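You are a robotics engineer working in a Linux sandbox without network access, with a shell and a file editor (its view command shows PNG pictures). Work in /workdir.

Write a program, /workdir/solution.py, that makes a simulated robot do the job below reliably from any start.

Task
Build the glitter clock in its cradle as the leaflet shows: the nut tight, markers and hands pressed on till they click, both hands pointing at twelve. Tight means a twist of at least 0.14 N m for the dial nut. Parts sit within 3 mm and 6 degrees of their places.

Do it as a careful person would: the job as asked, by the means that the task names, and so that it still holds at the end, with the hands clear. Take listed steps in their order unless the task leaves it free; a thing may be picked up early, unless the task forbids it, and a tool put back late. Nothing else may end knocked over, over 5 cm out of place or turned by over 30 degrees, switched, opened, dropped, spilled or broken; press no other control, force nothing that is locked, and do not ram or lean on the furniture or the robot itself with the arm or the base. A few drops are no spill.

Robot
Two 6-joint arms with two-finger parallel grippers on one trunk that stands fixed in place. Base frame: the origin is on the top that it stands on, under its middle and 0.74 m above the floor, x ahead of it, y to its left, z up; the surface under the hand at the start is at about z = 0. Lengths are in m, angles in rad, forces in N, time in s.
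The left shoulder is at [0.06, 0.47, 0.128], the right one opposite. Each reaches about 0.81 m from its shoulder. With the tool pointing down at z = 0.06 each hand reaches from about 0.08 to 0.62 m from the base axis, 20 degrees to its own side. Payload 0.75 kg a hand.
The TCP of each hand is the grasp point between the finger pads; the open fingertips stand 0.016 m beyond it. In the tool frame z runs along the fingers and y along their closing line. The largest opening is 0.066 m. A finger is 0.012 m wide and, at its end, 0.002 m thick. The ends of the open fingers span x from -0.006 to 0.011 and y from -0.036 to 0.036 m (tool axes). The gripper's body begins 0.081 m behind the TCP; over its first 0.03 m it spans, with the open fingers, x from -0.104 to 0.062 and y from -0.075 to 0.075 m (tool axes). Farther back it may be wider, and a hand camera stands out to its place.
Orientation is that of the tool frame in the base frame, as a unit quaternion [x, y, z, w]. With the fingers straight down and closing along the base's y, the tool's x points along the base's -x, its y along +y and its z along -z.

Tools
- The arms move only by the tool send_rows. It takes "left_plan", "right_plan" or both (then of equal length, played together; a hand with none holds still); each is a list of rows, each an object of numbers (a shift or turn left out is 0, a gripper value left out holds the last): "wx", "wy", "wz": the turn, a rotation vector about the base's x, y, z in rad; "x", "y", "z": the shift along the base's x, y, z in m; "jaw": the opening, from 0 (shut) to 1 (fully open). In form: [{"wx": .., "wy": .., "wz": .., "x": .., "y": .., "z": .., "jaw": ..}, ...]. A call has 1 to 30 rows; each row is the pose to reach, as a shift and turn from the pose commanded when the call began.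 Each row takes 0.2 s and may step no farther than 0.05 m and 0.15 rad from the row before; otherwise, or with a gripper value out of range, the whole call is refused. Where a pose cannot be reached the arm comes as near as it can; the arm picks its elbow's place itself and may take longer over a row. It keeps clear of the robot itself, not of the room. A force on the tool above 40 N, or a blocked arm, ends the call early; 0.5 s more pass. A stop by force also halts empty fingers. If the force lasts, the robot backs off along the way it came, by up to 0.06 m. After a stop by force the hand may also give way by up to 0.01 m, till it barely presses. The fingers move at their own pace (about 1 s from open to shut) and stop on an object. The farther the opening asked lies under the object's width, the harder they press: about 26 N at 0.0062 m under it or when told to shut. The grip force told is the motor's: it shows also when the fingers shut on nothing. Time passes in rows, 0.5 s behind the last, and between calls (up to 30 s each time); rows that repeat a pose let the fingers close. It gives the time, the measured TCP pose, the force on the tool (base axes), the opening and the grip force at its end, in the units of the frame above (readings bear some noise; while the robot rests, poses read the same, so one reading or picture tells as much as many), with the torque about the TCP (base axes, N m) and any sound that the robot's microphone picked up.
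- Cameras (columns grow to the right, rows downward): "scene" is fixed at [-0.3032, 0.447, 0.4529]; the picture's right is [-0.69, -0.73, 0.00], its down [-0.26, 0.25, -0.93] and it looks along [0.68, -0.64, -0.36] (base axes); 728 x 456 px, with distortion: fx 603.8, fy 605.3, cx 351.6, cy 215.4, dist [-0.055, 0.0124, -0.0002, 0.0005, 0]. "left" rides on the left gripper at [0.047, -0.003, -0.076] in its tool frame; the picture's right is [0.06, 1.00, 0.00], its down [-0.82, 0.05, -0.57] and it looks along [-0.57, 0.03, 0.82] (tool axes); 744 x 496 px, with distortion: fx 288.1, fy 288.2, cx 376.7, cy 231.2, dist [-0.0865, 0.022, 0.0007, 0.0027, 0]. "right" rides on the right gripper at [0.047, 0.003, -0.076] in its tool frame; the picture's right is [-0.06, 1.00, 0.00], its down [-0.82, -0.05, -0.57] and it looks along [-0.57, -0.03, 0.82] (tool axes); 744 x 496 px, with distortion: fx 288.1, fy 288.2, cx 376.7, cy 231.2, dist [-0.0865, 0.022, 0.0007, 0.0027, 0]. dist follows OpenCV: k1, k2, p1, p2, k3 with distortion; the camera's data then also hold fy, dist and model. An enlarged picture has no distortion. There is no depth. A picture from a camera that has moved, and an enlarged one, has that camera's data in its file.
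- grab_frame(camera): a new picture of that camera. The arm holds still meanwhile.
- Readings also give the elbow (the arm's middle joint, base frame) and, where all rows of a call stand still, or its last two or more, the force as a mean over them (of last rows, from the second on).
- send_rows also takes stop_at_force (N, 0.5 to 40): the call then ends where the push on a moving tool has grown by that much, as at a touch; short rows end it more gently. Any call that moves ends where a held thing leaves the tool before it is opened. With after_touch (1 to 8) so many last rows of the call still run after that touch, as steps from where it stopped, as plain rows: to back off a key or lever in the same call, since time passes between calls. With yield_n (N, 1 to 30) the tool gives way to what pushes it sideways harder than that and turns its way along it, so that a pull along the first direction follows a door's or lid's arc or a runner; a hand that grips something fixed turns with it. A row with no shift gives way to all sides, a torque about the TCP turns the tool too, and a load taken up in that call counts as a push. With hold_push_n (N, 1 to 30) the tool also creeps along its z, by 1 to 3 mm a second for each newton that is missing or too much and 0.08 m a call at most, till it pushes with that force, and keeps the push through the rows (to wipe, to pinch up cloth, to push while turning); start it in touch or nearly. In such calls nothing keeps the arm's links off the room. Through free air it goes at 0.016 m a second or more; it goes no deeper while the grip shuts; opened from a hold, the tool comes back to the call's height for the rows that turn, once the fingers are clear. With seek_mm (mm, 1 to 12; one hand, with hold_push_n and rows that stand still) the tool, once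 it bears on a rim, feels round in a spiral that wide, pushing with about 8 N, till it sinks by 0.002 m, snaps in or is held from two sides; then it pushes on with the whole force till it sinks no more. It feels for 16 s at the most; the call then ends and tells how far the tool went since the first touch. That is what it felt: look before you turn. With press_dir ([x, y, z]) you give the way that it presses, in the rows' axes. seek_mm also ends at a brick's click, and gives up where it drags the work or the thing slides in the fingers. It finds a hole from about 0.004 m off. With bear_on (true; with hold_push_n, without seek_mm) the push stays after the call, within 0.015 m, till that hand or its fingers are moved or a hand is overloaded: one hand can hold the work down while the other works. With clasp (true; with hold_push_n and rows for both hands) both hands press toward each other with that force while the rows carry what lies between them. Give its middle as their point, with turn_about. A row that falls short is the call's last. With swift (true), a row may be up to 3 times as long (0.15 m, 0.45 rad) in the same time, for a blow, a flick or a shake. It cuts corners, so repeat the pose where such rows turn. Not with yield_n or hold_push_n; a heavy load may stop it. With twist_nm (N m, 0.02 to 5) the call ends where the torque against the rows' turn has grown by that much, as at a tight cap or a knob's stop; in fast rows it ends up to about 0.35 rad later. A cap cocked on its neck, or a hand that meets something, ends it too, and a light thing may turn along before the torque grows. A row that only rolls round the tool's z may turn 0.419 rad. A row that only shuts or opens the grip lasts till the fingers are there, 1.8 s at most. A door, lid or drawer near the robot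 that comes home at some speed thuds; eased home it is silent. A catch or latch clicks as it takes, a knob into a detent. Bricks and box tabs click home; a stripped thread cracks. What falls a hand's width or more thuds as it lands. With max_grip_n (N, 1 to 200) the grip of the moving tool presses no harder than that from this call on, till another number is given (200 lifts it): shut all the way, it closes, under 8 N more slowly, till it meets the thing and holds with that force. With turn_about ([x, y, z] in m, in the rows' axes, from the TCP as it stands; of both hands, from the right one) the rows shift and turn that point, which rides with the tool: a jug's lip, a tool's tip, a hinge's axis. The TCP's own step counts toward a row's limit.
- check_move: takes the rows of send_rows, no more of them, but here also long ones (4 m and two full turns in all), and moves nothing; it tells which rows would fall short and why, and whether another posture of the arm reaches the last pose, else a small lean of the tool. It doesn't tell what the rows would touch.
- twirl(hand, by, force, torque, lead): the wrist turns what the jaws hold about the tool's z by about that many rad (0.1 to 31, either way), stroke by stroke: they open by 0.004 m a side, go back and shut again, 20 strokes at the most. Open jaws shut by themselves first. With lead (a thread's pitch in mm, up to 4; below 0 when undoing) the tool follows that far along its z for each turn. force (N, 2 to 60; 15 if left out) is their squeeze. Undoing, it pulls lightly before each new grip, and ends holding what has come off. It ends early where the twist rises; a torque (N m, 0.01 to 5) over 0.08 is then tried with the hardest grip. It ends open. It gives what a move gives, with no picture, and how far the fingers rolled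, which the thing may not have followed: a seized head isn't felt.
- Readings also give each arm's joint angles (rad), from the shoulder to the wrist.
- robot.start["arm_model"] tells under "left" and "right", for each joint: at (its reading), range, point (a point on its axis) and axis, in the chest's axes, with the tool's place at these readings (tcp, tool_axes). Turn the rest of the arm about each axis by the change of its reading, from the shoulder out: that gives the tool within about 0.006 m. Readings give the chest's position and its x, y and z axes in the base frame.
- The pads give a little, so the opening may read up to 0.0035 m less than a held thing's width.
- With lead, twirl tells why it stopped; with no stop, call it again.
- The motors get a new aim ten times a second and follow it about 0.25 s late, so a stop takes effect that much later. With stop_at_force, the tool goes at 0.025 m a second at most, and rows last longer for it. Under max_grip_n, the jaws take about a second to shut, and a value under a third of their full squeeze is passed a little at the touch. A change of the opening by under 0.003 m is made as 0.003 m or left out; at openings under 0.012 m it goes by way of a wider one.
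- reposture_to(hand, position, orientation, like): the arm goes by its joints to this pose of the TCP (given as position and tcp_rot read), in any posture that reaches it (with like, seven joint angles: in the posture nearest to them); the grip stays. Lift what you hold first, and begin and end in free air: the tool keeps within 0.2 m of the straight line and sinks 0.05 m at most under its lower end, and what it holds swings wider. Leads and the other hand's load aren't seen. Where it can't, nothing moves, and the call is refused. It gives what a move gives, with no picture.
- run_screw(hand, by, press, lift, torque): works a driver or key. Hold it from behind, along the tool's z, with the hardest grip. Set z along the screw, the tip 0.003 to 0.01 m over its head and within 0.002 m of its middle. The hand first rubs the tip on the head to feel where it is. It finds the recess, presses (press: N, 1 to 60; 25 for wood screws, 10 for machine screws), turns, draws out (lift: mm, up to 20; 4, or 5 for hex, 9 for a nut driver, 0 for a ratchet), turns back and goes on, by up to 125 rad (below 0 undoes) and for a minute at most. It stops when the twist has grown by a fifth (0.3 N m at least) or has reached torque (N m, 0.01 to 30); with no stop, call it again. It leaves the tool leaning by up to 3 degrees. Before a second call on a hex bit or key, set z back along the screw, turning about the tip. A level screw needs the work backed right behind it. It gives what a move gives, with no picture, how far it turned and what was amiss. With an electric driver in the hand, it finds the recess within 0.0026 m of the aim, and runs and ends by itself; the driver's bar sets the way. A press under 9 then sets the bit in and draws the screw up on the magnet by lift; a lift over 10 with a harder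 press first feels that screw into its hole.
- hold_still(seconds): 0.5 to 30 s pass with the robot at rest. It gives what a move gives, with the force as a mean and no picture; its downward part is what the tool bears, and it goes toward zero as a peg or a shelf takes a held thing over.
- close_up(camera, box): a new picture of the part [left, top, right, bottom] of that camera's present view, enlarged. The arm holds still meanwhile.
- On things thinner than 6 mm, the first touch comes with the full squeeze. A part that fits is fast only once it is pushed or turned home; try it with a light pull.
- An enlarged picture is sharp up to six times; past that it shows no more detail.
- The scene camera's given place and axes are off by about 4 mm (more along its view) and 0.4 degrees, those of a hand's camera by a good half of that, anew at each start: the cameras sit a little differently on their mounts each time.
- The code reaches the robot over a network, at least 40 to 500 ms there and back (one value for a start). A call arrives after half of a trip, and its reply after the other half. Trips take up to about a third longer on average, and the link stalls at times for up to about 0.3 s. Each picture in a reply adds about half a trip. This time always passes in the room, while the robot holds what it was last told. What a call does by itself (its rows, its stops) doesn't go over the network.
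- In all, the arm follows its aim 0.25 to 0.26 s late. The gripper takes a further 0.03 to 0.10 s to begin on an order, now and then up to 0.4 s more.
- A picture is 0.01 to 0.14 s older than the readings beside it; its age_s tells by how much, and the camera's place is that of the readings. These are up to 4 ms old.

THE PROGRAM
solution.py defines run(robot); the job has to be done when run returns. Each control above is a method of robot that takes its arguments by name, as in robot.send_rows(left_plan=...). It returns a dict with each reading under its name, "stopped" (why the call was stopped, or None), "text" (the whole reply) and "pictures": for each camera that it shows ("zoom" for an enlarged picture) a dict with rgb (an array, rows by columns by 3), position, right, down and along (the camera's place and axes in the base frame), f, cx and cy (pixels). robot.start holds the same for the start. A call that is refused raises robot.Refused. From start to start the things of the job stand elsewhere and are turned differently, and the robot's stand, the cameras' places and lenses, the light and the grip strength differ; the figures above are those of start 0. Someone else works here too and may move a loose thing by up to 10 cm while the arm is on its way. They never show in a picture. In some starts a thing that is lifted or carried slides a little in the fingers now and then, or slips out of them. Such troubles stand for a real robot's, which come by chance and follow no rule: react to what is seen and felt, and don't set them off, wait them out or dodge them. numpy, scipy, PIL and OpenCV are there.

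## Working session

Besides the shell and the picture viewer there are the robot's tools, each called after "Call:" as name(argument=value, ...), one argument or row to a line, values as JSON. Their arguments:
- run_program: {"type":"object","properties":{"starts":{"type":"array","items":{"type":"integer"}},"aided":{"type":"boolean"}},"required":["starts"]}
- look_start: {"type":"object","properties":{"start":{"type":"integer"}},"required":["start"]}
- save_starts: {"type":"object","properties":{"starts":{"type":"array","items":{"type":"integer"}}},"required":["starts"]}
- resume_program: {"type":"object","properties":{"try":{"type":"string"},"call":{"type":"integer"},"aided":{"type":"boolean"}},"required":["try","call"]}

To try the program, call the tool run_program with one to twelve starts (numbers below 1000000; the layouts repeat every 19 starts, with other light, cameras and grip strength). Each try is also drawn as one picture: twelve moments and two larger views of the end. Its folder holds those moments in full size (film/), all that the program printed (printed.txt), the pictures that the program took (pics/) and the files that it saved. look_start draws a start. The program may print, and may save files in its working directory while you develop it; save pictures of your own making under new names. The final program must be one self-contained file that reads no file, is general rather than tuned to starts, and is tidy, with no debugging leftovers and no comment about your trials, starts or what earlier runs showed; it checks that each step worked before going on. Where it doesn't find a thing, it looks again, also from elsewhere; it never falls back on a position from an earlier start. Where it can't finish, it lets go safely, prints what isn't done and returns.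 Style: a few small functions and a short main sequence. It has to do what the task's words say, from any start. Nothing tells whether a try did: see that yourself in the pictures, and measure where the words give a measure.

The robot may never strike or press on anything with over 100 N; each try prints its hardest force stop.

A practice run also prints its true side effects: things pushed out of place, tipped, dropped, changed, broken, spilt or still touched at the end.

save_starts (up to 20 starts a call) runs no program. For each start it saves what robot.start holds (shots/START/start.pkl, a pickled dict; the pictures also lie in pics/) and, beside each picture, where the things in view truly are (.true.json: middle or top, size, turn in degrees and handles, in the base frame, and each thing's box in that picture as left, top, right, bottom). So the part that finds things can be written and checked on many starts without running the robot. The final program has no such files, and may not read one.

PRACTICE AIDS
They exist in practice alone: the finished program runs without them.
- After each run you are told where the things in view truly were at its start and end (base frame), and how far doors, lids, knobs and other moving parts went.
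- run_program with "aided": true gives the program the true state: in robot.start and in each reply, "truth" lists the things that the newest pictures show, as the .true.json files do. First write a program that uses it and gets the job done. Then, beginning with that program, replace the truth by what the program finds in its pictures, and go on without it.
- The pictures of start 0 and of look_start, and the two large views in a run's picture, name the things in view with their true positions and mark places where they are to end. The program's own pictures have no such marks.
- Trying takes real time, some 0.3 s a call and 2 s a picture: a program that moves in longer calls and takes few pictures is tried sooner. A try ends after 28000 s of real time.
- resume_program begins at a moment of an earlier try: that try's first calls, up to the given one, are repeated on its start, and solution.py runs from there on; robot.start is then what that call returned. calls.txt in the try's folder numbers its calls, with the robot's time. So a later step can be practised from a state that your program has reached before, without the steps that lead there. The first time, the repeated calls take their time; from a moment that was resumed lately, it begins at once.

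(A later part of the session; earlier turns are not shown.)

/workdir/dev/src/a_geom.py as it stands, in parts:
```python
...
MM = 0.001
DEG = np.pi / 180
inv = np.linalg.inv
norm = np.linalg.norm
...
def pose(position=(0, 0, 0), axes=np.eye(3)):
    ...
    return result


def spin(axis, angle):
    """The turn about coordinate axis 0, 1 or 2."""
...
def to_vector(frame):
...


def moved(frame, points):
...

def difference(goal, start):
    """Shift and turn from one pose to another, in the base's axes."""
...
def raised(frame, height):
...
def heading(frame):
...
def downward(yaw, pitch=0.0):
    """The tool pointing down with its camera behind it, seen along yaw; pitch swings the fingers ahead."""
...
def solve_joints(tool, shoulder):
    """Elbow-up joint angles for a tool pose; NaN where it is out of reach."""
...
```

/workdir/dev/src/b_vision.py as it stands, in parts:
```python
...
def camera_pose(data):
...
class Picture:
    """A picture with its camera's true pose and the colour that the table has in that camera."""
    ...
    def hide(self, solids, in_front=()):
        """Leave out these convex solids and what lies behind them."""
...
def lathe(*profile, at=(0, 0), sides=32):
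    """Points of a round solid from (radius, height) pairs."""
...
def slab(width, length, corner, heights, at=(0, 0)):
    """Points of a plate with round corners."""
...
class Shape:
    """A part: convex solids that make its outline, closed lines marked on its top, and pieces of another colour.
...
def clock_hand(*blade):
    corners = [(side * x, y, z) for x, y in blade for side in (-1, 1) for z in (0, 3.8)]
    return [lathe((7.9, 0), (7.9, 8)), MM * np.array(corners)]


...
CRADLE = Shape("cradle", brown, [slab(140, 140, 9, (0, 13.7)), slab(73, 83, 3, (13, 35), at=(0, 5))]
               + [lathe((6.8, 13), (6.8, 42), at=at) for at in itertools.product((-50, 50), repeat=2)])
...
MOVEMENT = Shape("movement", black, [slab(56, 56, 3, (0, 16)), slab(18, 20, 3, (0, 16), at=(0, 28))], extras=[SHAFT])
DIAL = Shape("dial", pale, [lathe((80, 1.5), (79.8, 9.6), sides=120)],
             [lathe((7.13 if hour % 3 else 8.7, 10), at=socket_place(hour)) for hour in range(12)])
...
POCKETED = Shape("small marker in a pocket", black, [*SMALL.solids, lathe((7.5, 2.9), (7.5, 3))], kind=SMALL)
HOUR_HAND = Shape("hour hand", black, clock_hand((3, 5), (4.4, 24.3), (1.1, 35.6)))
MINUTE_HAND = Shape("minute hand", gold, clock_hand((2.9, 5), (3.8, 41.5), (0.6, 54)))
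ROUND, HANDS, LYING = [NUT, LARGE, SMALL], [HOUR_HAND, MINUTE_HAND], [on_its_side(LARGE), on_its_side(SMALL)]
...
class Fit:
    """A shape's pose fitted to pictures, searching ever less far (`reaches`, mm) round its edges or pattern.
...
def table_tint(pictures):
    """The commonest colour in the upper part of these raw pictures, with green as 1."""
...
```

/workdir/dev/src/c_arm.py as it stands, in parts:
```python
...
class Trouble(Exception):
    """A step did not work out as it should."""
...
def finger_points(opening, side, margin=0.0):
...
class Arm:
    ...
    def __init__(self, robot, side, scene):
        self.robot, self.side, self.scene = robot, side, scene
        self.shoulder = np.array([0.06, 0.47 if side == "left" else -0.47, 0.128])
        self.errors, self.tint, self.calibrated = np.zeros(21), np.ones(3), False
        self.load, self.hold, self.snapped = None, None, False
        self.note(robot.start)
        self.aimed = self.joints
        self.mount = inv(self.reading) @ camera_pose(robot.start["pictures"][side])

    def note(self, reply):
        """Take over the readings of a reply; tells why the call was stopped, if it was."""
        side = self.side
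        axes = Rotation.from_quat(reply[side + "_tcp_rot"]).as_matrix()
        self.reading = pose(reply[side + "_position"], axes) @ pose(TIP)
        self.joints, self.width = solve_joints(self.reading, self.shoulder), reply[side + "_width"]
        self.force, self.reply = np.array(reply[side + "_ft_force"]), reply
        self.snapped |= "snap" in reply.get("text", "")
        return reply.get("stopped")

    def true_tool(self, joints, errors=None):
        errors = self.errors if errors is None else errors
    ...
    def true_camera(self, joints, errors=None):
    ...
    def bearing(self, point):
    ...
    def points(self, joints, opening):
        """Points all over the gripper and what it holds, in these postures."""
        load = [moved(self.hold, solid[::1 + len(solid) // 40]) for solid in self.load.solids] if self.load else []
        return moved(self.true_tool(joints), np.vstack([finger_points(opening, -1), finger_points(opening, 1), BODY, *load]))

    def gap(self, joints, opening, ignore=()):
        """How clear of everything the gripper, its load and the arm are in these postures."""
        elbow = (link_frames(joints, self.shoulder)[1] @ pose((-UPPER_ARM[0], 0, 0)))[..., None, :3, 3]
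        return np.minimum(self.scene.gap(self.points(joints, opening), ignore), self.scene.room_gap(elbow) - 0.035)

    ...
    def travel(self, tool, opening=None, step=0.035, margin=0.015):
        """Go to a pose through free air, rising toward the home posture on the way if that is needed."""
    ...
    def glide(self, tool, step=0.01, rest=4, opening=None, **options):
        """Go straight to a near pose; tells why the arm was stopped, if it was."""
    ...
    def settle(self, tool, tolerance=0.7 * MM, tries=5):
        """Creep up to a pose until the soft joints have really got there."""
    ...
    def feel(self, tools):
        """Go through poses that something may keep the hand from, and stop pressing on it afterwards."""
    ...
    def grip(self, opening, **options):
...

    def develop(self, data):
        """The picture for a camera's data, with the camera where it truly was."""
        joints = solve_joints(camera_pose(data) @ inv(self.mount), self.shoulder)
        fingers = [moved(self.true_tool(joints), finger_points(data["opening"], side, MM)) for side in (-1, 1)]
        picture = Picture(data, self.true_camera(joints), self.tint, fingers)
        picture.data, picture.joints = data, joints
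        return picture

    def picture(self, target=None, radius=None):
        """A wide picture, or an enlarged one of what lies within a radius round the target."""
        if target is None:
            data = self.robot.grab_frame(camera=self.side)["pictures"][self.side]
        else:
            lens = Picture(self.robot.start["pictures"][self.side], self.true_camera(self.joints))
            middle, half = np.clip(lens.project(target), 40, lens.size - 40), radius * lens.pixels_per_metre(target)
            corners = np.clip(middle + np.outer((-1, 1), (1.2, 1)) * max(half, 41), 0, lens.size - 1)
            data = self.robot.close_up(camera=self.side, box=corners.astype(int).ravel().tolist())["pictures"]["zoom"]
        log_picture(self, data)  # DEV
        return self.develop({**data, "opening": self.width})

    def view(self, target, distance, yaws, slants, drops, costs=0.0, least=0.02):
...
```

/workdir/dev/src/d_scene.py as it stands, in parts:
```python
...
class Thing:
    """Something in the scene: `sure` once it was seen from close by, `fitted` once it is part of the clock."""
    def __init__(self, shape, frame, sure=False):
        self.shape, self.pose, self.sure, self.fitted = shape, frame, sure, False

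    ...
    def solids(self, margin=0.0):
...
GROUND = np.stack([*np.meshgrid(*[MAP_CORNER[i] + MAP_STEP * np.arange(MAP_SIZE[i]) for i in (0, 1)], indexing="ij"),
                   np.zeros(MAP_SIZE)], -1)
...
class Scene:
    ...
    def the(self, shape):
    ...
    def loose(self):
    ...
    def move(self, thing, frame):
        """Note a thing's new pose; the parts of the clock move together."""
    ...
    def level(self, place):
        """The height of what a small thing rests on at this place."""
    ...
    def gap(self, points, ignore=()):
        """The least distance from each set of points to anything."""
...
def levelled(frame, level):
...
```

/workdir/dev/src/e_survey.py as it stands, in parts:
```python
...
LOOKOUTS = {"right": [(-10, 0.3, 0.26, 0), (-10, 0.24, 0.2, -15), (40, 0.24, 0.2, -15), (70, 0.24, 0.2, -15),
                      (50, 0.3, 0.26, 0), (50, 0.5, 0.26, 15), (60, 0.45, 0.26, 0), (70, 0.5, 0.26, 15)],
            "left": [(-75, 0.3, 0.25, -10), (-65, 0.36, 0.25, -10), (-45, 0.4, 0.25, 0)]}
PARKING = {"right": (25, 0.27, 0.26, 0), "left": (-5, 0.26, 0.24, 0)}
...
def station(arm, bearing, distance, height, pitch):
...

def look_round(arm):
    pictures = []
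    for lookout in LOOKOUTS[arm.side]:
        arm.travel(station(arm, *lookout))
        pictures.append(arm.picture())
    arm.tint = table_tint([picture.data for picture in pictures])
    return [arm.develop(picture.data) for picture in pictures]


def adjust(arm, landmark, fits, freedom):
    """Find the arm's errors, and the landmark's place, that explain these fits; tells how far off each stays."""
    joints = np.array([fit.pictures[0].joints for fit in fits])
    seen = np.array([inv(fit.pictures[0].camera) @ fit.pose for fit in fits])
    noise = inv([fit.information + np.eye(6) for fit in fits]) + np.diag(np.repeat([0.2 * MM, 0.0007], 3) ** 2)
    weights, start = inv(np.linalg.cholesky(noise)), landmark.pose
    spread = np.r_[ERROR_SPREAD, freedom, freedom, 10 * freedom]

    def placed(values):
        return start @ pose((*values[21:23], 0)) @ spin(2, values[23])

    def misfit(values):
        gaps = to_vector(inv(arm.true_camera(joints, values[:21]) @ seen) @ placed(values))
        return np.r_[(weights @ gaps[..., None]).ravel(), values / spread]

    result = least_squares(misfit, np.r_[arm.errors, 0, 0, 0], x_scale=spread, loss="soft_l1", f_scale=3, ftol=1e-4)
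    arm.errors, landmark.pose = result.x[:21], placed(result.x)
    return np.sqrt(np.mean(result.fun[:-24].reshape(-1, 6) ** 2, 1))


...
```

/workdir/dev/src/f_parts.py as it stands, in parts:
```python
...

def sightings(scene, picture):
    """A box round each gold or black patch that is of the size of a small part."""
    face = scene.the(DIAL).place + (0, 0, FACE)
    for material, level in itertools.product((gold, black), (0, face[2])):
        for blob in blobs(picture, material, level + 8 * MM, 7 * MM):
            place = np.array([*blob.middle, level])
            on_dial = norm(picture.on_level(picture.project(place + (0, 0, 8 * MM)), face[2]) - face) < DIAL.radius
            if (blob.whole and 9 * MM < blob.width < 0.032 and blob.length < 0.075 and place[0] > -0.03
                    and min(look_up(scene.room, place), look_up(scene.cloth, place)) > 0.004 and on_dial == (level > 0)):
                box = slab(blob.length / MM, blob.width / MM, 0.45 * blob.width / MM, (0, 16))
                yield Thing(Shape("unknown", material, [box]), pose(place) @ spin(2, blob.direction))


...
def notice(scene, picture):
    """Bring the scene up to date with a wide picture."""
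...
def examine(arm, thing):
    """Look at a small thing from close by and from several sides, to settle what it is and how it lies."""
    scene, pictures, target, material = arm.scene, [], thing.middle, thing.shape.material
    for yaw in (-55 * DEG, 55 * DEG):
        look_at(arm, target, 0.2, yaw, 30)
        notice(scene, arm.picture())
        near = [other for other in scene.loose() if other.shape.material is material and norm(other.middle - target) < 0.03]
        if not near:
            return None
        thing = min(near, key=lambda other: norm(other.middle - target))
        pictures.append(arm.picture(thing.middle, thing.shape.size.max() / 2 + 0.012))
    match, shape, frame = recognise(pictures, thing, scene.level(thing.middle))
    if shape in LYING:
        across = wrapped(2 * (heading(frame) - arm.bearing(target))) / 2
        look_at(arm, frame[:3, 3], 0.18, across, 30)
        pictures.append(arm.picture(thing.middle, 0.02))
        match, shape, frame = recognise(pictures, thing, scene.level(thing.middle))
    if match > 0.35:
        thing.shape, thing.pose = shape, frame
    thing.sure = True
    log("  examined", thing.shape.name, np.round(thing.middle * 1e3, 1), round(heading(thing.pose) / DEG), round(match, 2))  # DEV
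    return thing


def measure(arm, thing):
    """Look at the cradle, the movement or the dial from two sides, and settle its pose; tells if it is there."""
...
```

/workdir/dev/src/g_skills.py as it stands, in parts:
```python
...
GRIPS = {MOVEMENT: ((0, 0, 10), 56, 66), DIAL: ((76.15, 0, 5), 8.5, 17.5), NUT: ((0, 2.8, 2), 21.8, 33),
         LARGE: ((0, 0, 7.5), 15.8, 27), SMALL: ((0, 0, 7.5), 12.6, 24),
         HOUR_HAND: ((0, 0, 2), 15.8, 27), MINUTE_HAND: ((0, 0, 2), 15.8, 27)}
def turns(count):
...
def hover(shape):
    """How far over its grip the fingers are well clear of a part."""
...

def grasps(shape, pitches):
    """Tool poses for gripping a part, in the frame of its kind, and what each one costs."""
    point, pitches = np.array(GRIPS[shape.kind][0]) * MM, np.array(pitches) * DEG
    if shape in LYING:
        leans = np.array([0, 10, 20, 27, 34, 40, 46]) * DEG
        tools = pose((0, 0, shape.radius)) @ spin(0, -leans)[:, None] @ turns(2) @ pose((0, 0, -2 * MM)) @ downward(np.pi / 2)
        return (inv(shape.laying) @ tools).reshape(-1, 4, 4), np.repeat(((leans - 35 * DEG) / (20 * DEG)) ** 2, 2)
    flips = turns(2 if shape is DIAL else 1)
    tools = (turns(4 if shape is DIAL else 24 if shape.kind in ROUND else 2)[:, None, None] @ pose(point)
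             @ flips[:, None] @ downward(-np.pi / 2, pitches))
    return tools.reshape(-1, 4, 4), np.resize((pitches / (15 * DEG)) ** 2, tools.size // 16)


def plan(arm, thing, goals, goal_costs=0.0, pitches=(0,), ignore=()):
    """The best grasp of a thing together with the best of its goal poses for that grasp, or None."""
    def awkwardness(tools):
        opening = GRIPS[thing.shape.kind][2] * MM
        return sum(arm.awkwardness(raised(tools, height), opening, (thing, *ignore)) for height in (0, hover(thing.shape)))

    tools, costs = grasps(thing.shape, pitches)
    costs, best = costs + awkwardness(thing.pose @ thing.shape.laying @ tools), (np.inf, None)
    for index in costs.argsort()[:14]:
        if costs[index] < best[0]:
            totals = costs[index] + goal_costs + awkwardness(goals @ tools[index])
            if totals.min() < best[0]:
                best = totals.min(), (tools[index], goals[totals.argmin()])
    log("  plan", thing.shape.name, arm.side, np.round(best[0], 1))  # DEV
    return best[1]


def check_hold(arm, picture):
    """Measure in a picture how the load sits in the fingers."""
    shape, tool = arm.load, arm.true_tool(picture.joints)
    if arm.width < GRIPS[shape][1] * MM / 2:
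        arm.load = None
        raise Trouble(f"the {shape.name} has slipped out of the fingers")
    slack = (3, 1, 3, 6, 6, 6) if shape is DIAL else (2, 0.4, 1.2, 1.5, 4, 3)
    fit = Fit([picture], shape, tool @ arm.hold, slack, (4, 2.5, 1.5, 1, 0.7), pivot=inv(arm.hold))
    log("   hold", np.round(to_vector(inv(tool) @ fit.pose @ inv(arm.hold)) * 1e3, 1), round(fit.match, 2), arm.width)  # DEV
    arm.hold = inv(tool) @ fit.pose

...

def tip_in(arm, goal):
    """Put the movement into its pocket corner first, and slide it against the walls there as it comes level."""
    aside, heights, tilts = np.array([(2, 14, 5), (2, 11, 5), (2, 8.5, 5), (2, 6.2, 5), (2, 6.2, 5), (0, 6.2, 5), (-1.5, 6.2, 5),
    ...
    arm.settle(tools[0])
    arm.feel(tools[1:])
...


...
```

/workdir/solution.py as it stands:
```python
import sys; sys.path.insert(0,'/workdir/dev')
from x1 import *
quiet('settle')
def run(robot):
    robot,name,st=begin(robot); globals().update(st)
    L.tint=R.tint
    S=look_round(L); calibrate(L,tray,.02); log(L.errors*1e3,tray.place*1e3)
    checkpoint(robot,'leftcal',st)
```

View /tmp/m1.png

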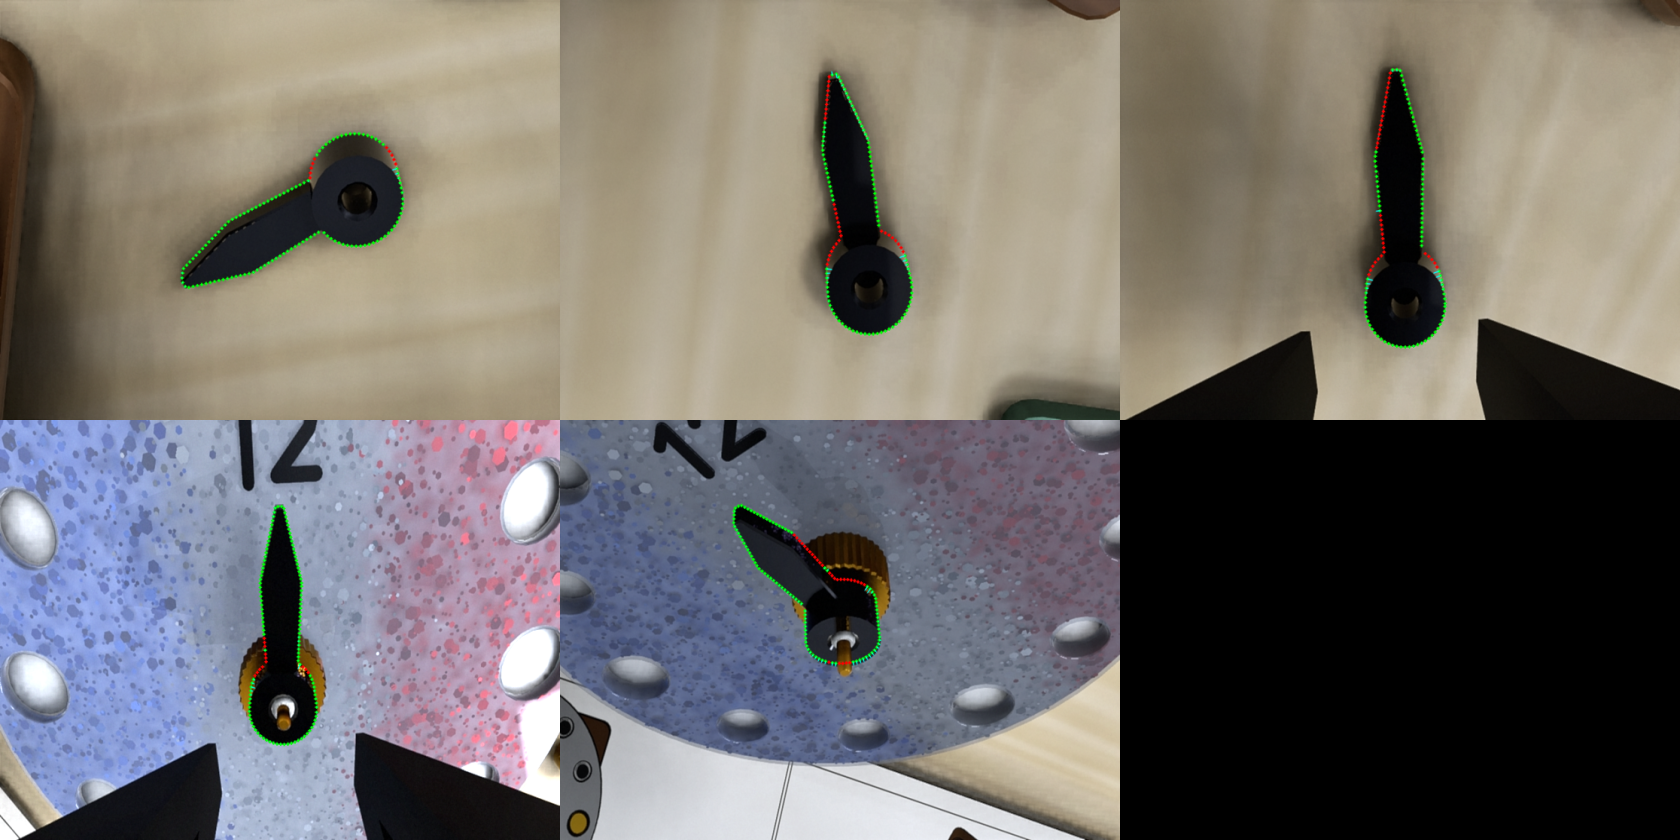

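```bash
cd /workdir/dev/src; cat > ../sub.py <<'E'
def sub(f,a,b,n=1):
    f='/workdir/dev/src/'+f; s=open(f).read(); assert s.count(a)==n,(f,a,s.count(a)); open(f,'w').write(s.replace(a,b))
def between(f,a,b,new):
    f='/workdir/dev/src/'+f; s=open(f).read(); i=s.index(a); j=s.index(b,i+1) if b else len(s); open(f,'w').write(s[:i]+new+s[j:])
E
cd ..; python3 - <<'E'
from sub import *
sub('b_vision.py','lathe((7.9, 0), (7.9, 8))','lathe((7.9, 0), (7.9, 8.3))')
sub('b_vision.py','clock_hand((3, 5), (4.4, 24.3), (1.1, 35.6))','clock_hand((3.5, 5), (4.35, 23.7), (0.8, 35.85))')
# the load is a thing of the scene
sub('c_arm.py','''        self.snapped |= "snap" in reply.get("text", "")
''','''        self.snapped |= "snap" in reply.get("text", "")
        if self.load:
            self.load.pose = self.tool @ self.hold
''')
sub('c_arm.py','''for solid in self.load.solids] if self.load else []''','''for solid in self.load.shape.bulk] if self.load else []''')
sub('c_arm.py','''self.scene.gap(self.points(joints, opening), ignore)''','''self.scene.gap(self.points(joints, opening), (*ignore, self.load))''')
sub('c_arm.py','''    def develop(self, data):
        """The picture for a camera's data, with the camera where it truly was."""
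        joints = solve_joints(camera_pose(data) @ inv(self.mount), self.shoulder)
        fingers = [moved(self.true_tool(joints), finger_points(data["opening"], side, MM)) for side in (-1, 1)]
        picture = Picture(data, self.true_camera(joints), self.tint, fingers)
        picture.data, picture.joints = data, joints
        return picture

    def picture(self, target=None, radius=None):
''','''    def develop(self, data):
        """The picture for a camera's data, with the camera where it truly was."""
        joints = solve_joints(camera_pose(data) @ inv(self.mount), self.shoulder)
        fingers = [moved(self.true_tool(joints), finger_points(data["opening"], side, MM)) for side in (-1, 1)]
        picture = Picture(data, self.true_camera(joints), self.tint, fingers)
        picture.data, picture.joints = data, joints
        return picture

    def picture(self, target=None, radius=None, of_load=False):
''')
sub('c_arm.py','''        return self.develop({**data, "opening": self.width})
''','''        picture = self.develop({**data, "opening": self.width})
        if self.load and not of_load:
            picture.hide(self.load.solids(MM if radius else 5 * MM))
        return picture
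''')
sub('d_scene.py','''self.shape, self.pose, self.sure, self.fitted = shape, frame, sure, False''','''self.shape, self.pose, self.sure, self.fitted, self.setbacks = shape, frame, sure, False, 0''')

between('e_survey.py','def look_round(arm):','def adjust(','''def park(arm):
    parking = station(arm, *PARKING[arm.side])
    if norm(arm.tool[:3, 3] - parking[:3, 3]) > 0.04:
        arm.travel(parking)


def look_round(arm):
    """Wide pictures of the whole table, each time from slightly different places."""
    pictures, shift = [], np.array([7, 0.01, 0.01, 2]) * (0, 1, -1)[arm.rounds % 3]
    arm.rounds += 1
    for lookout in LOOKOUTS[arm.side]:
        arm.travel(station(arm, *lookout + shift))
        pictures.append(arm.picture())
    if arm.calibrated:
        return pictures
    arm.tint = table_tint([picture.data for picture in pictures])
    return [arm.develop(picture.data) for picture in pictures]


''')
sub('c_arm.py','''self.errors, self.tint, self.calibrated = np.zeros(21), np.ones(3), False''','''self.errors, self.tint, self.calibrated, self.rounds = np.zeros(21), np.ones(3), False, 0''')

sub('f_parts.py','''                box = slab(blob.length / MM, blob.width / MM, 0.45 * blob.width / MM, (0, 16))
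                yield Thing(Shape("unknown", material, [box]), pose(place) @ spin(2, blob.direction))
''','''                yield Thing(unknown(material, blob.length, blob.width), pose(place) @ spin(2, blob.direction))
''')
sub('f_parts.py','''def sightings(''','''def unknown(material, length, width):
    return Shape("unknown", material, [slab(length / MM, width / MM, 0.45 * width / MM, (0, 16))])


def sightings(''')
sub('f_parts.py','''    if match > 0.35:
        thing.shape, thing.pose = shape, frame
    thing.sure = True
''','''    if match < 0.35:
        shape, frame = unknown(material, 0.02, 0.02), pose(thing.middle * (1, 1, 0) + (0, 0, scene.level(thing.middle)))
    thing.shape, thing.pose, thing.sure = shape, frame, True
''')
sub('f_parts.py','''        near = [other for other in scene.loose() if other.shape.material is material and norm(other.middle - target) < 0.03]
        if not near:
            return None
''','''        near = [other for other in scene.loose() if other.shape.material is material and norm(other.middle - target) < 0.03
                and (other is thing or not other.sure)]
        if not near:
            return None
''')
s=open('src/f_parts.py').read()+'''

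def search(arm):
    """Look round once more, and give what could not be made out before another chance."""
    for thing in arm.scene.loose():
        thing.sure &= thing.shape.name != "unknown"
    for picture in look_round(arm):
        notice(arm.scene, picture)


def locate(arm, shape):
    """The cradle, the movement or the dial, with its pose settled."""
    thing = arm.scene.the(shape)
    if not thing.sure and not measure(arm, thing):
        raise Trouble(f"the {shape.name} cannot be made out")
    return thing


def find(arm, kind):
    """The handiest loose part of this kind, seen from close by; None if there is none to be seen."""
    def unlikeliness(thing):
        sides = np.sort(thing.shape.size[:2]) - np.sort(kind.size[:2])
        size = 0 if thing.shape.kind is kind else norm(np.maximum(np.abs(sides - (0, 4 * MM)) - (2 * MM, 6 * MM), 0))
        return norm(thing.place - arm.shoulder) + 30 * size + thing.setbacks

    for _ in range(20):
        thing = min((thing for thing in arm.scene.loose() if thing.shape.material is kind.material
                     and (thing.shape.kind is kind or not thing.sure)), key=unlikeliness, default=None)
        if thing is None or thing.sure:
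            return thing
        examine(arm, thing)
'''
open('src/f_parts.py','w').write(s)

between('g_skills.py','def grasps(','def tip_in(','''def grasps(shape, pitches):
    """Tool poses for gripping a part, in the frame of its kind, and what each one costs."""
    point, pitches = np.array(GRIPS[shape.kind][0]) * MM, np.array(pitches) * DEG
    if shape in LYING:
        leans = np.array([0, 10, 20, 27, 34, 40, 46]) * DEG
        tools = pose((0, 0, shape.radius)) @ spin(0, -leans)[:, None] @ turns(2) @ pose((0, 0, -2 * MM)) @ downward(np.pi / 2)
        return (inv(shape.laying) @ tools).reshape(-1, 4, 4), np.repeat(((leans - 35 * DEG) / (20 * DEG)) ** 2, 2)
    yaws = np.arange(0, 360, 90 if shape is DIAL else 180 if shape is MOVEMENT else 15) * DEG
    yaws = yaws[np.abs(np.sin(yaws)) < 0.6] if shape in HANDS else yaws
    tools = spin(2, yaws)[:, None, None] @ pose(point) @ turns(1 + (shape is DIAL))[:, None] @ downward(-np.pi / 2, pitches)
    costs = (pitches / (15 * DEG)) ** 2 + (shape in HANDS) * 4 * np.sin(yaws)[:, None, None] ** 2
    return tools.reshape(-1, 4, 4), np.broadcast_to(costs, tools.shape[:3]).ravel()


def plan(arm, thing, goals, goal_costs=0.0, pitches=(0,), ignore=()):
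    """The best grasp of a thing together with the best of its goal poses for that grasp, or None."""
    def awkwardness(tools):
        opening = GRIPS[thing.shape.kind][2] * MM
        return sum(arm.awkwardness(raised(tools, height), opening, (thing, *ignore)) for height in (0, hover(thing.shape)))

    tools, costs = grasps(thing.shape, pitches)
    costs, best = costs + awkwardness(thing.pose @ thing.shape.laying @ tools), (np.inf, None)
    for index in costs.argsort()[:14]:
        if costs[index] < best[0] and len(goals):
            totals = costs[index] + goal_costs + awkwardness(goals @ tools[index])
            if totals.min() < best[0]:
                best = totals.min(), (tools[index], goals[totals.argmin()])
    log("  plan", thing.shape.name, arm.side, np.round(best[0], 1), np.round(costs.min(), 1))  # DEV
    return best[1]


def check_grip(arm):
    load = arm.load
    if arm.width < GRIPS[load.shape][1] * MM / 2:
        arm.load, load.pose = None, levelled(load.pose, 0)
        raise Trouble(f"the {load.shape.name} has slipped out of the fingers")


def look_at_load(arm):
    """Measure how the load sits in the fingers."""
    check_grip(arm)
    load = arm.load
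    picture = arm.picture(load.middle, load.shape.size.max() / 2 + 0.008, of_load=True)
    slack = (3, 1, 3, 6, 6, 6) if load.shape is DIAL else (2, 0.4, 1.2, 1.5, 4, 3)
    fit = Fit([picture], load.shape, load.pose, slack, (4, 2.5, 1.5, 1, 0.7), pivot=inv(arm.hold))
    log("   hold", np.round(to_vector(inv(arm.tool) @ fit.pose @ inv(arm.hold)) * 1e3, 1), round(fit.match, 2), arm.width)  # DEV
    load.pose, arm.hold = fit.pose, inv(arm.tool) @ fit.pose


def take(arm, thing, grasp):
    """Go over a thing, look once more where it is, grip it and lift it."""
    shape, (_, width, opening) = thing.shape, GRIPS[thing.shape.kind]
    grasp, thing.sure = shape.laying @ grasp, False
    arm.travel(raised(thing.pose @ grasp, hover(shape)), opening * MM)
    picture = arm.picture(thing.middle, shape.size.max() / 2 + 0.012)
    fit = Fit([picture], shape, thing.pose, (3, 3, 0.7, 1, 1, 5), (4, 2.5, 1.5, 1))
    log("   hover", np.round(difference(fit.pose, thing.pose) * 1e3, 1), round(fit.match, 2))  # DEV
    if fit.match < 0.3:
        raise Trouble(f"the {shape.name} is no longer where it was")
    thing.pose = fit.pose
    tool = thing.pose @ grasp
    arm.glide(raised(tool, 0.013))
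    arm.settle(raised(tool, 0.013), MM)
    arm.glide(tool, step=0.005)
    arm.settle(tool, MM, 2)
    arm.grip(0)
    log("   gripped", arm.width, np.round(difference(arm.tool, tool) * 1e3, 1))  # DEV
    if abs(arm.width / MM - width + 1) > 3:
        arm.grip(opening * MM)
        raise Trouble(f"the fingers did not get hold of the {shape.name}")
    centring = pose((0, (inv(grasp) - inv(arm.tool) @ thing.pose)[1, 3], 0))
    arm.load, arm.hold, thing.shape = thing, centring @ inv(arm.tool) @ thing.pose @ shape.laying, shape.kind
    arm.glide(raised(arm.tool, 0.03), step=0.006)
    look_at_load(arm)


def let_go(arm):
    thing, arm.load = arm.load, None
    arm.grip(GRIPS[thing.shape][2] * MM)
    arm.glide(raised(arm.tool, hover(thing.shape)), step=0.006)


def carry(arm, goal, height):
    arm.travel(raised(goal, height) @ inv(arm.hold), step=0.025)
    check_grip(arm)


def lower(arm, goal):
    """Lower the load gently to its goal; tells how far above that it has stayed."""
    tool = goal @ inv(arm.hold)
    height = (arm.tool - tool)[2, 3] - 2 * MM
    arm.feel(pose([(0, 0, z) for z in np.linspace(height, -MM, int(abs(height) / (3 * MM)) + 2)]) @ tool)
    log("   lower", np.round(difference(arm.tool, tool) * 1e3, 1), arm.force)  # DEV
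    return (arm.tool - tool)[2, 3]


def set_down(arm, goal):
    thing = arm.load
    carry(arm, goal, 0.025)
    look_at_load(arm)
    arm.settle(raised(goal, 0.006) @ inv(arm.hold), 2 * MM, 3)
    lower(arm, goal)
    let_go(arm)
    middle = thing.middle * (1, 1, 0)
    thing.pose = goal if thing.shape is DIAL else pose(middle) @ spin(2, heading(goal)) @ pose(-thing.shape.middle * (1, 1, 0))


def free_places(arm, builder, thing, shape):
    """Poses on the bare table, handy for the builder, in which the arm might put a thing down, and their costs."""
    clearance = 0.035 + max(shape.size[:2]) / 2
    spots = GROUND[::4, ::4].reshape(-1, 3)
    spots = spots[(spots[:, 0] > 0.07) & (norm(spots - builder.shoulder, axis=1) < 0.58)]
    spots = spots[arm.scene.gap(spots[:, None] + (0, 0, clearance), [thing]) > clearance - MM / 10]
    reach, own_reach = (norm((spots - each.shoulder)[:, :2], axis=1) for each in (builder, arm))
    upright = pose(spots + (0, 0, 0.01)) @ downward(builder.bearing(spots.T))
    costs = (np.min([builder.awkwardness(upright @ turn, 0.035, [thing]) for turn in turns(4)], 0, initial=np.inf)
             + ((reach - 0.42) / 0.12) ** 2 + 30 * np.maximum(own_reach - 0.55, 0) + 4 * norm(spots - thing.place, axis=1)
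             + CHANCE.random(len(spots)))
    best = [index for index in costs.argsort()[:24:2] if np.isfinite(costs[index])]
    tilts = np.array([0, 8, 15] if thing.shape in LYING and shape not in LYING else [0]) * DEG
    attitudes = (turns(18)[:, None] @ spin(0, tilts) @ shape.laying).reshape(-1, 4, 4)
    leaning = np.resize((tilts / (10 * DEG)) ** 2, len(attitudes))
    if thing.shape in LYING and shape not in LYING:
        sides = turns(2)[:, None] @ np.eye(4)
        attitudes = (turns(18)[:, None] @ spin(0, np.r_[tilts, -tilts[1:]])).reshape(-1, 4, 4)
        leaning = np.resize((np.r_[tilts, tilts[1:]] / (10 * DEG)) ** 2, len(attitudes))
    points = moved(attitudes, np.vstack(shape.kind.solids))
    attitudes[:, :3, 3] -= np.c_[(points.max(1) + points.min(1))[:, :2] / 2, points[..., 2].min(1)]
    return (pose(spots[best])[:, None] @ attitudes).reshape(-1, 4, 4), (costs[best, None] + leaning).ravel()


# ---------------------------------------------------------------- joining parts

def sight(arm, base, point, radius):
    """Settle from one picture, past the load, just where a part of the clock is."""
    fit = Fit([arm.picture(point, radius)], base.shape, base.pose, (4, 4, 1, 0.3, 0.3, 3), (6, 2.5, 1), 300)
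    log("   sight", np.round(difference(fit.pose, base.pose) * 1e3, 1), round(fit.match, 2), round(fit.support))  # DEV
    if fit.match < 0.25:
        base.sure = False
        raise Trouble(f"the {base.shape.name} is no longer where it was")
    arm.scene.move(base, fit.pose)


def aim(arm, base, seat, heights):
    """Hold the load right over its seat on the base, by looking at both from ever lower heights."""
    for height in heights:
        arm.settle(raised(base.pose @ seat, height) @ inv(arm.hold), MM, 3)
        look_at_load(arm)
        sight(arm, base, (base.pose @ seat)[:3, 3], 0.1 if base.shape is CRADLE else 0.05)


''')
E
```

```text
(no output)
```

```bash
cd /workdir/runs; ls 029*; cat 029*/log.txt | grep -v "pic \|settle" | tail -32; echo; cat 030*/log.txt | grep -v "pic \|settle" | tail -42; python3 -c "
import pickle,glob
s=pickle.load(open(sorted(glob.glob('/workdir/shots/*/start.pkl'))[0],'rb')); 
m=s['arm_model']['right']; print(m if not isinstance(m,dict) else {k:(v if k!='joints' else [j['range'] for j in v]) for k,v in m.items()})"
```

```text
calls.txt
film
film.png
log.txt
meta.pkl
pics
printed.txt
solution.py
   tipped [  0.9   2.7  -1.0  -1.9   4.5  -3.7] [ -1.9   0.0  -0.7]
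   TRUTH clock cradle [0.407, -0.238, 0.021] -178.0 0 [0.0, 0.042]
   TRUTH clock movement [0.408, -0.243, 0.053] -178.0 0 [0.029, 0.078]
   hold [  0.0  -0.0   0.0   1.5  -4.0   1.0] 0.53 0.0549
   aim [  1.8   1.6   0.0  -0.3   0.1  -4.0] 0.65 39
(-1, -1)
   tipped [  2.1   2.5  -1.0  -0.4   3.1  -0.7] [ -5.0  -2.4  -0.4]
   TRUTH clock cradle [0.408, -0.238, 0.021] -178.0 0 [0.0, 0.042]
   TRUTH clock movement [0.409, -0.242, 0.053] -178.0 0 [0.029, 0.078]
   hold [  0.0   0.0  -0.1  -0.3  -4.4  -1.5] 0.52 0.0549
   aim [  1.3   0.5   0.0  -0.4  -0.2  -0.3] 0.62 37
(1, -1)
   tipped [  1.0   2.8  -1.0   5.8   2.3  -4.5] [  3.6   2.4   1.6]
   TRUTH clock cradle [0.41, -0.237, 0.021] -179.0 0 [0.0, 0.042]
   TRUTH clock movement [0.411, -0.242, 0.053] -179.0 0 [0.029, 0.078]
   hold [ -0.0  -0.0   0.1   0.2  -2.5   1.0] 0.52 0.0549
   aim [  1.3   0.6   0.1   0.3   0.2  -4.8] 0.63 38
(-1, 1)
   tipped [  2.6   1.7  -1.3   0.9   0.6   0.7] [ -1.8  -1.0  -0.3]
   TRUTH clock cradle [0.411, -0.235, 0.021] -178.0 0 [0.0, 0.042]
   TRUTH clock movement [0.412, -0.24, 0.053] -178.0 0 [0.029, 0.078]
   hold [  0.0   0.0  -0.2  -2.2  -2.8  -3.3] 0.55 0.0549
   aim [  1.2   1.5  -0.3   0.3   0.3   2.9] 0.68 41
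(0, 0)
   tipped [  1.4   2.4  -1.2   1.9  -1.5  -0.3] [  0.1  -0.1   1.8]
   TRUTH clock cradle [0.412, -0.234, 0.021] -178.0 0 [0.0, 0.042]
   TRUTH clock movement [0.413, -0.239, 0.053] -178.0 0 [0.029, 0.078]
   TRUTH clock cradle [0.412, -0.234, 0.021] -178.0 0 [0.0, 0.042]
   TRUTH clock movement [0.413, -0.239, 0.053] -178.0 0 [0.029, 0.078]
[417.6 -232.0  28.1] [416.2 -234.4   0.0]
[ -0.2  -0.9   0.9  -4.6   0.9  -0.7] 0.41642227310545615 [ -1.2  -1.5  29.0   2.7   0.6  -1.0]
CHECKPOINT seated call 164 t 313.2

True
  plan dial right 0.0
   hover [ -0.1  -0.0  -0.0   0.1   1.3   1.0] 0.57
   gripped 0.0078 [  0.7   0.3   0.3  -4.3  -6.3   1.4]
   hold [ -0.1  -0.4   0.9  66.8   2.3 -25.5] 0.53 0.0078
[  0.0   0.2   1.0   2.2   4.0   6.4   9.9   inf   inf   inf   inf   0.2]
   hold [ -0.1  -0.0  -0.1   6.0  -1.4   0.9] 0.79 0.0078
side [ -1.1   0.1  -0.0  -0.1  -0.1  -1.2] 0.31775536854155806
   hold [  0.0  -0.0   0.1   7.6   0.2   0.2] 0.81 0.0078
   hold [ -0.0  -0.0  -0.0   2.2  -0.4  -0.2] 0.81 0.0078
CHECKPOINT dialover call 191 t 365.3
   hold [  0.0  -0.0   0.0   4.4   0.0  -0.9] 0.81 0.0078
   0.029 off [ -0.8  -0.2  28.2  -3.0   0.6   3.0] F [  3.0   2.4  -3.1] T [-0.17, -0.11, -0.03] w 0.0078 t 377.3
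   TRUTH clock movement [0.413, -0.239, 0.053] -178.0 0 [0.029, 0.078]
   TRUTH glitter clock dial [0.411, -0.235, 0.079] -178.0 0 [0.074, 0.084]
   TRUTH dial nut [0.437, -0.04, 0.005] -122.0 0 [0.0, 0.009]
   hold [  0.0  -0.0   0.0   4.0   0.9  -1.8] 0.82 0.0078
   0.021 off [ -0.0   0.1  20.8  -3.2  -2.7   2.5] F [  4.2   1.5  -3.8] T [-0.17, -0.21, -0.01] w 0.0078 t 390.6
   TRUTH clock movement [0.412, -0.239, 0.053] -178.0 0 [0.029, 0.078]
   TRUTH glitter clock dial [0.411, -0.234, 0.072] -178.0 0 [0.066, 0.077]
   TRUTH dial nut [0.437, -0.04, 0.005] -122.0 0 [0.0, 0.009]
   hold [ -0.0   0.0   0.0   1.0   0.4   2.4] 0.82 0.0078
   0.014 off [ -1.7  -0.1  16.3  -2.2  -2.2  -0.0] F [  1.2   1.3  -1.8] T [-0.15, 0.03, -0.07] w 0.0078 t 394.3
   TRUTH clock movement [0.412, -0.239, 0.053] -178.0 0 [0.029, 0.078]
   TRUTH glitter clock dial [0.41, -0.234, 0.067] -179.0 0 [0.062, 0.073]
   TRUTH dial nut [0.437, -0.04, 0.005] -122.0 0 [0.0, 0.009]
   hold [  0.0   0.0  -0.0   1.1   0.1  -2.3] 0.78 0.0078
   0.007 off [  0.4  -0.8   6.8   2.6   3.7  -3.6] F [  2.3   1.2  -2.7] T [-0.16, -0.01, 0.02] w 0.0078 t 398.2
   TRUTH clock movement [0.412, -0.239, 0.053] -178.0 0 [0.029, 0.078]
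   TRUTH glitter clock dial [0.412, -0.235, 0.058] -179.0 0 [0.052, 0.063]
   TRUTH dial nut [0.437, -0.04, 0.005] -122.0 0 [0.0, 0.009]
   hold [ -0.0   0.0   0.0   0.8   0.1   1.0] 0.75 0.0078
   0 off [  0.0  -0.1   0.7  -2.4  -4.4   4.9] F [ -0.2  -0.3  -3.5] T [-0.14, -0.13, 0.02] w 0.0078 t 401.8
   TRUTH clock movement [0.412, -0.239, 0.053] -178.0 0 [0.029, 0.078]
   TRUTH glitter clock dial [0.411, -0.234, 0.052] -178.0 0 [0.046, 0.057]
   TRUTH dial nut [0.437, -0.04, 0.005] -122.0 0 [0.0, 0.009]
   TRUTH clock cradle [0.412, -0.234, 0.021] -178.0 0 [0.0, 0.042]
   TRUTH clock movement [0.412, -0.239, 0.053] -178.0 0 [0.029, 0.078]
   TRUTH glitter clock dial [0.412, -0.234, 0.047] -178.0 0 [0.042, 0.052]
   TRUTH dial nut [0.437, -0.04, 0.005] -122.0 0 [0.0, 0.009]
False [ -0.0   0.1  16.9   2.6   4.4   4.9]
CHECKPOINT dial call 222 t 413.6
{'at': [0.85486, -0.08395, 0.0, 1.30202, -0.00122, 1.93156, 0.85172], 'range': [[-3.05433, 3.05433], [-1.81514, 1.22173], [0.0, 0.0], [0.03491, 3.10669], [-3.05433, 3.05433], [-1.8326, 2.19911], [-3.05433, 3.05433]], 'point': [[0.06, -0.47, -0.048], [0.06, -0.47, 0.0], [0.06, -0.47, 0.0], [0.0824, -0.4442, 0.304], [0.2056, -0.3026, 0.3731], [0.2672, -0.2318, 0.4076], [0.2667, -0.2325, 0.3029]], 'axis': [[0.0, 0.0, 1.0], [-0.7545, 0.6563, 0.0], [0.0, 0.0, 0.0], [-0.7545, 0.6563, 0.0], [0.6159, 0.708, 0.3455], [-0.7542, 0.6566, -0.0011], [-0.0045, -0.0068, -1.0]], 'slides': [False, False, False, False, False, False, False], 'tcp': [0.2664, -0.2332, 0.2079], 'tool_axes': [[-1.0, -0.0019, 0.0037], [-0.0019, 1.0, -0.0068], [-0.0037, -0.0068, -1.0]]}
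```

```bash
cd /workdir/runs; cat 029*/solution.py; cat 030*/solution.py; cat 031*/solution.py
```

```text
import sys; sys.path.insert(0,'/workdir/dev')
from x1 import *
np.set_printoptions(linewidth=200,formatter={'float':lambda v:f'{v:5.1f}'})
import builtins; _l=builtins.log; builtins.log=lambda *a: None if a[0] in('   settle',) else _l(*a)
def run(robot):
    robot,name,st=begin(robot); globals().update(st)
    seat=pose((0,0,.0293))
    for off in((0,1.2),(1.2,0),(-1,-1),(1,-1),(-1,1),(0,0)):
        goal=pose((off[0]*MM,off[1]*MM,0))@cradle.pose@seat; log(off)
        tip_in(R,goal)
        tr(robot,'movement','cradle')
        if off==(0,0): break
        R.glide(raised(R.tool,.012),step=.003); aim(R,cradle,seat,(.012,))
    mv=st['movement']=let_go(R); tr(robot,'movement','cradle'); log(mv.place*1e3,cradle.place*1e3)
    P=[]
    for yaw in(-55,55):
        look_at(R,mv.middle,.16,yaw*DEG,30); P.append(R.picture(mv.middle+(0,0,.015),.045))
    f=Fit(P,MOVEMENT,mv.pose,(3,3,3,5,5,5),(4,2,1,.5)); log(difference(f.pose,mv.pose)*1e3,f.match,to_vector(inv(cradle.pose)@f.pose)*1e3); mv.pose=f.pose
    checkpoint(robot,'seated',st)
import sys; sys.path.insert(0,'/workdir/dev')
from x1 import *
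np.set_printoptions(linewidth=200,formatter={'float':lambda v:f'{v:5.1f}'})
import builtins; _l=builtins.log; builtins.log=lambda *a: None if a[0] in('   settle',) else _l(*a)
def run(robot):
    robot,name,st=begin(robot); globals().update(st); mv=movement
    seat=pose((0,0,.0162))
    if name=='seated':
        cradle.pose=levelled(mv.pose,0); mv.pose=levelled(mv.pose,.0293)
        log(measure(R,dial))
        g,goal=plan(R,dial,(mv.pose@seat)[None],ignore=(cradle,mv))
        take(R,dial,g)
        beside=-.11*np.r_[inv(R.hold)[:2,3],0]/.076
        V=raised(mv.pose@seat,.05)@turns(12)@pose(beside)@inv(R.hold); c=R.awkwardness(V,.008)+np.minimum(np.arange(12),12-np.arange(12))**2/4; log(c)
        R.travel(V[c.argmin()],step=.025); look_at_load(R)
        p=R.picture(mv.middle,.05); p.hide(Thing(R.load,R.tool@R.hold).solids(MM))
        f=Fit([p],MOVEMENT,mv.pose,(4,4,.3,.2,.2,3),(5,2.5,1,.6)); log('side',difference(f.pose,mv.pose)*1e3,f.match); mv.pose=f.pose
        goal=mv.pose@seat; carry(R,goal,.045); look_at_load(R)
        R.settle(raised(goal,.036)@inv(R.hold)); look_at_load(R)
        checkpoint(robot,'dialover',st)
    goal=mv.pose@seat
    for h in(.029,.021,.014,.007,0):
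        if h>.02: R.settle(raised(goal,h)@inv(R.hold),.45*MM,6)
        else: R.glide(raised(goal,h)@inv(R.hold),step=.003)
        look_at_load(R); st_(R,goal,h); tr(robot,'dial','movement')
    d=st['dial']=let_go(R); tr(robot,'dial','movement','cradle'); log(measure(R,d),to_vector(inv(mv.pose)@d.pose)*1e3)
    checkpoint(robot,'dial',st)
import sys; sys.path.insert(0,'/workdir/dev')
from x1 import *
np.set_printoptions(linewidth=200,formatter={'float':lambda v:f'{v:5.1f}'})
import builtins; _l=builtins.log; builtins.log=lambda *a: None if a[0] in('   settle',) else _l(*a)
def run(robot):
    robot,name,st=begin(robot); globals().update(st); mv=movement
    if name=='dial':
        dial.pose=levelled(dial.pose,.042); log(measure(R,dial),to_vector(inv(mv.pose)@dial.pose)*1e3)
        t=min(scene.loose(),key=lambda t:norm(t.place-(.442,-.038,0))); nut=examine(R,t)
        seat=pose((0,0,.0213))
        g,goal=plan(R,nut,dial.pose@seat@turns(24),pitches=(0,),ignore=(cradle,mv,dial)); st['turn']=inv(dial.pose)@goal
        take(R,nut,g); log('hold',to_vector(R.hold)[:3]*1e3)
        carry(R,goal,.025); aim(R,dial,st['turn'],(.02,)); log(R.joints)
        checkpoint(robot,'nutover',st)
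    goal=dial.pose@st['turn']
    for h in(.011,.003,-.002):
        if h>0: R.settle(raised(goal,h)@inv(R.hold),.45*MM,6)
        else: lower(R,raised(goal,h))
        look_at_load(R); st_(R,goal,h); tr(robot,'nut','dial')
    checkpoint(robot,'nuton',st)
    for k in range(4):
        R.note(robot.twirl(hand='right',by=6.28,force=15,lead=1.0,torque=.05)); log(R.reply['text'][:600] if k==0 else R.reply['stopped']); st_(R,goal,k); tr(robot,'nut','dial','cradle'); R.picture(goal[:3,3],.03)
```

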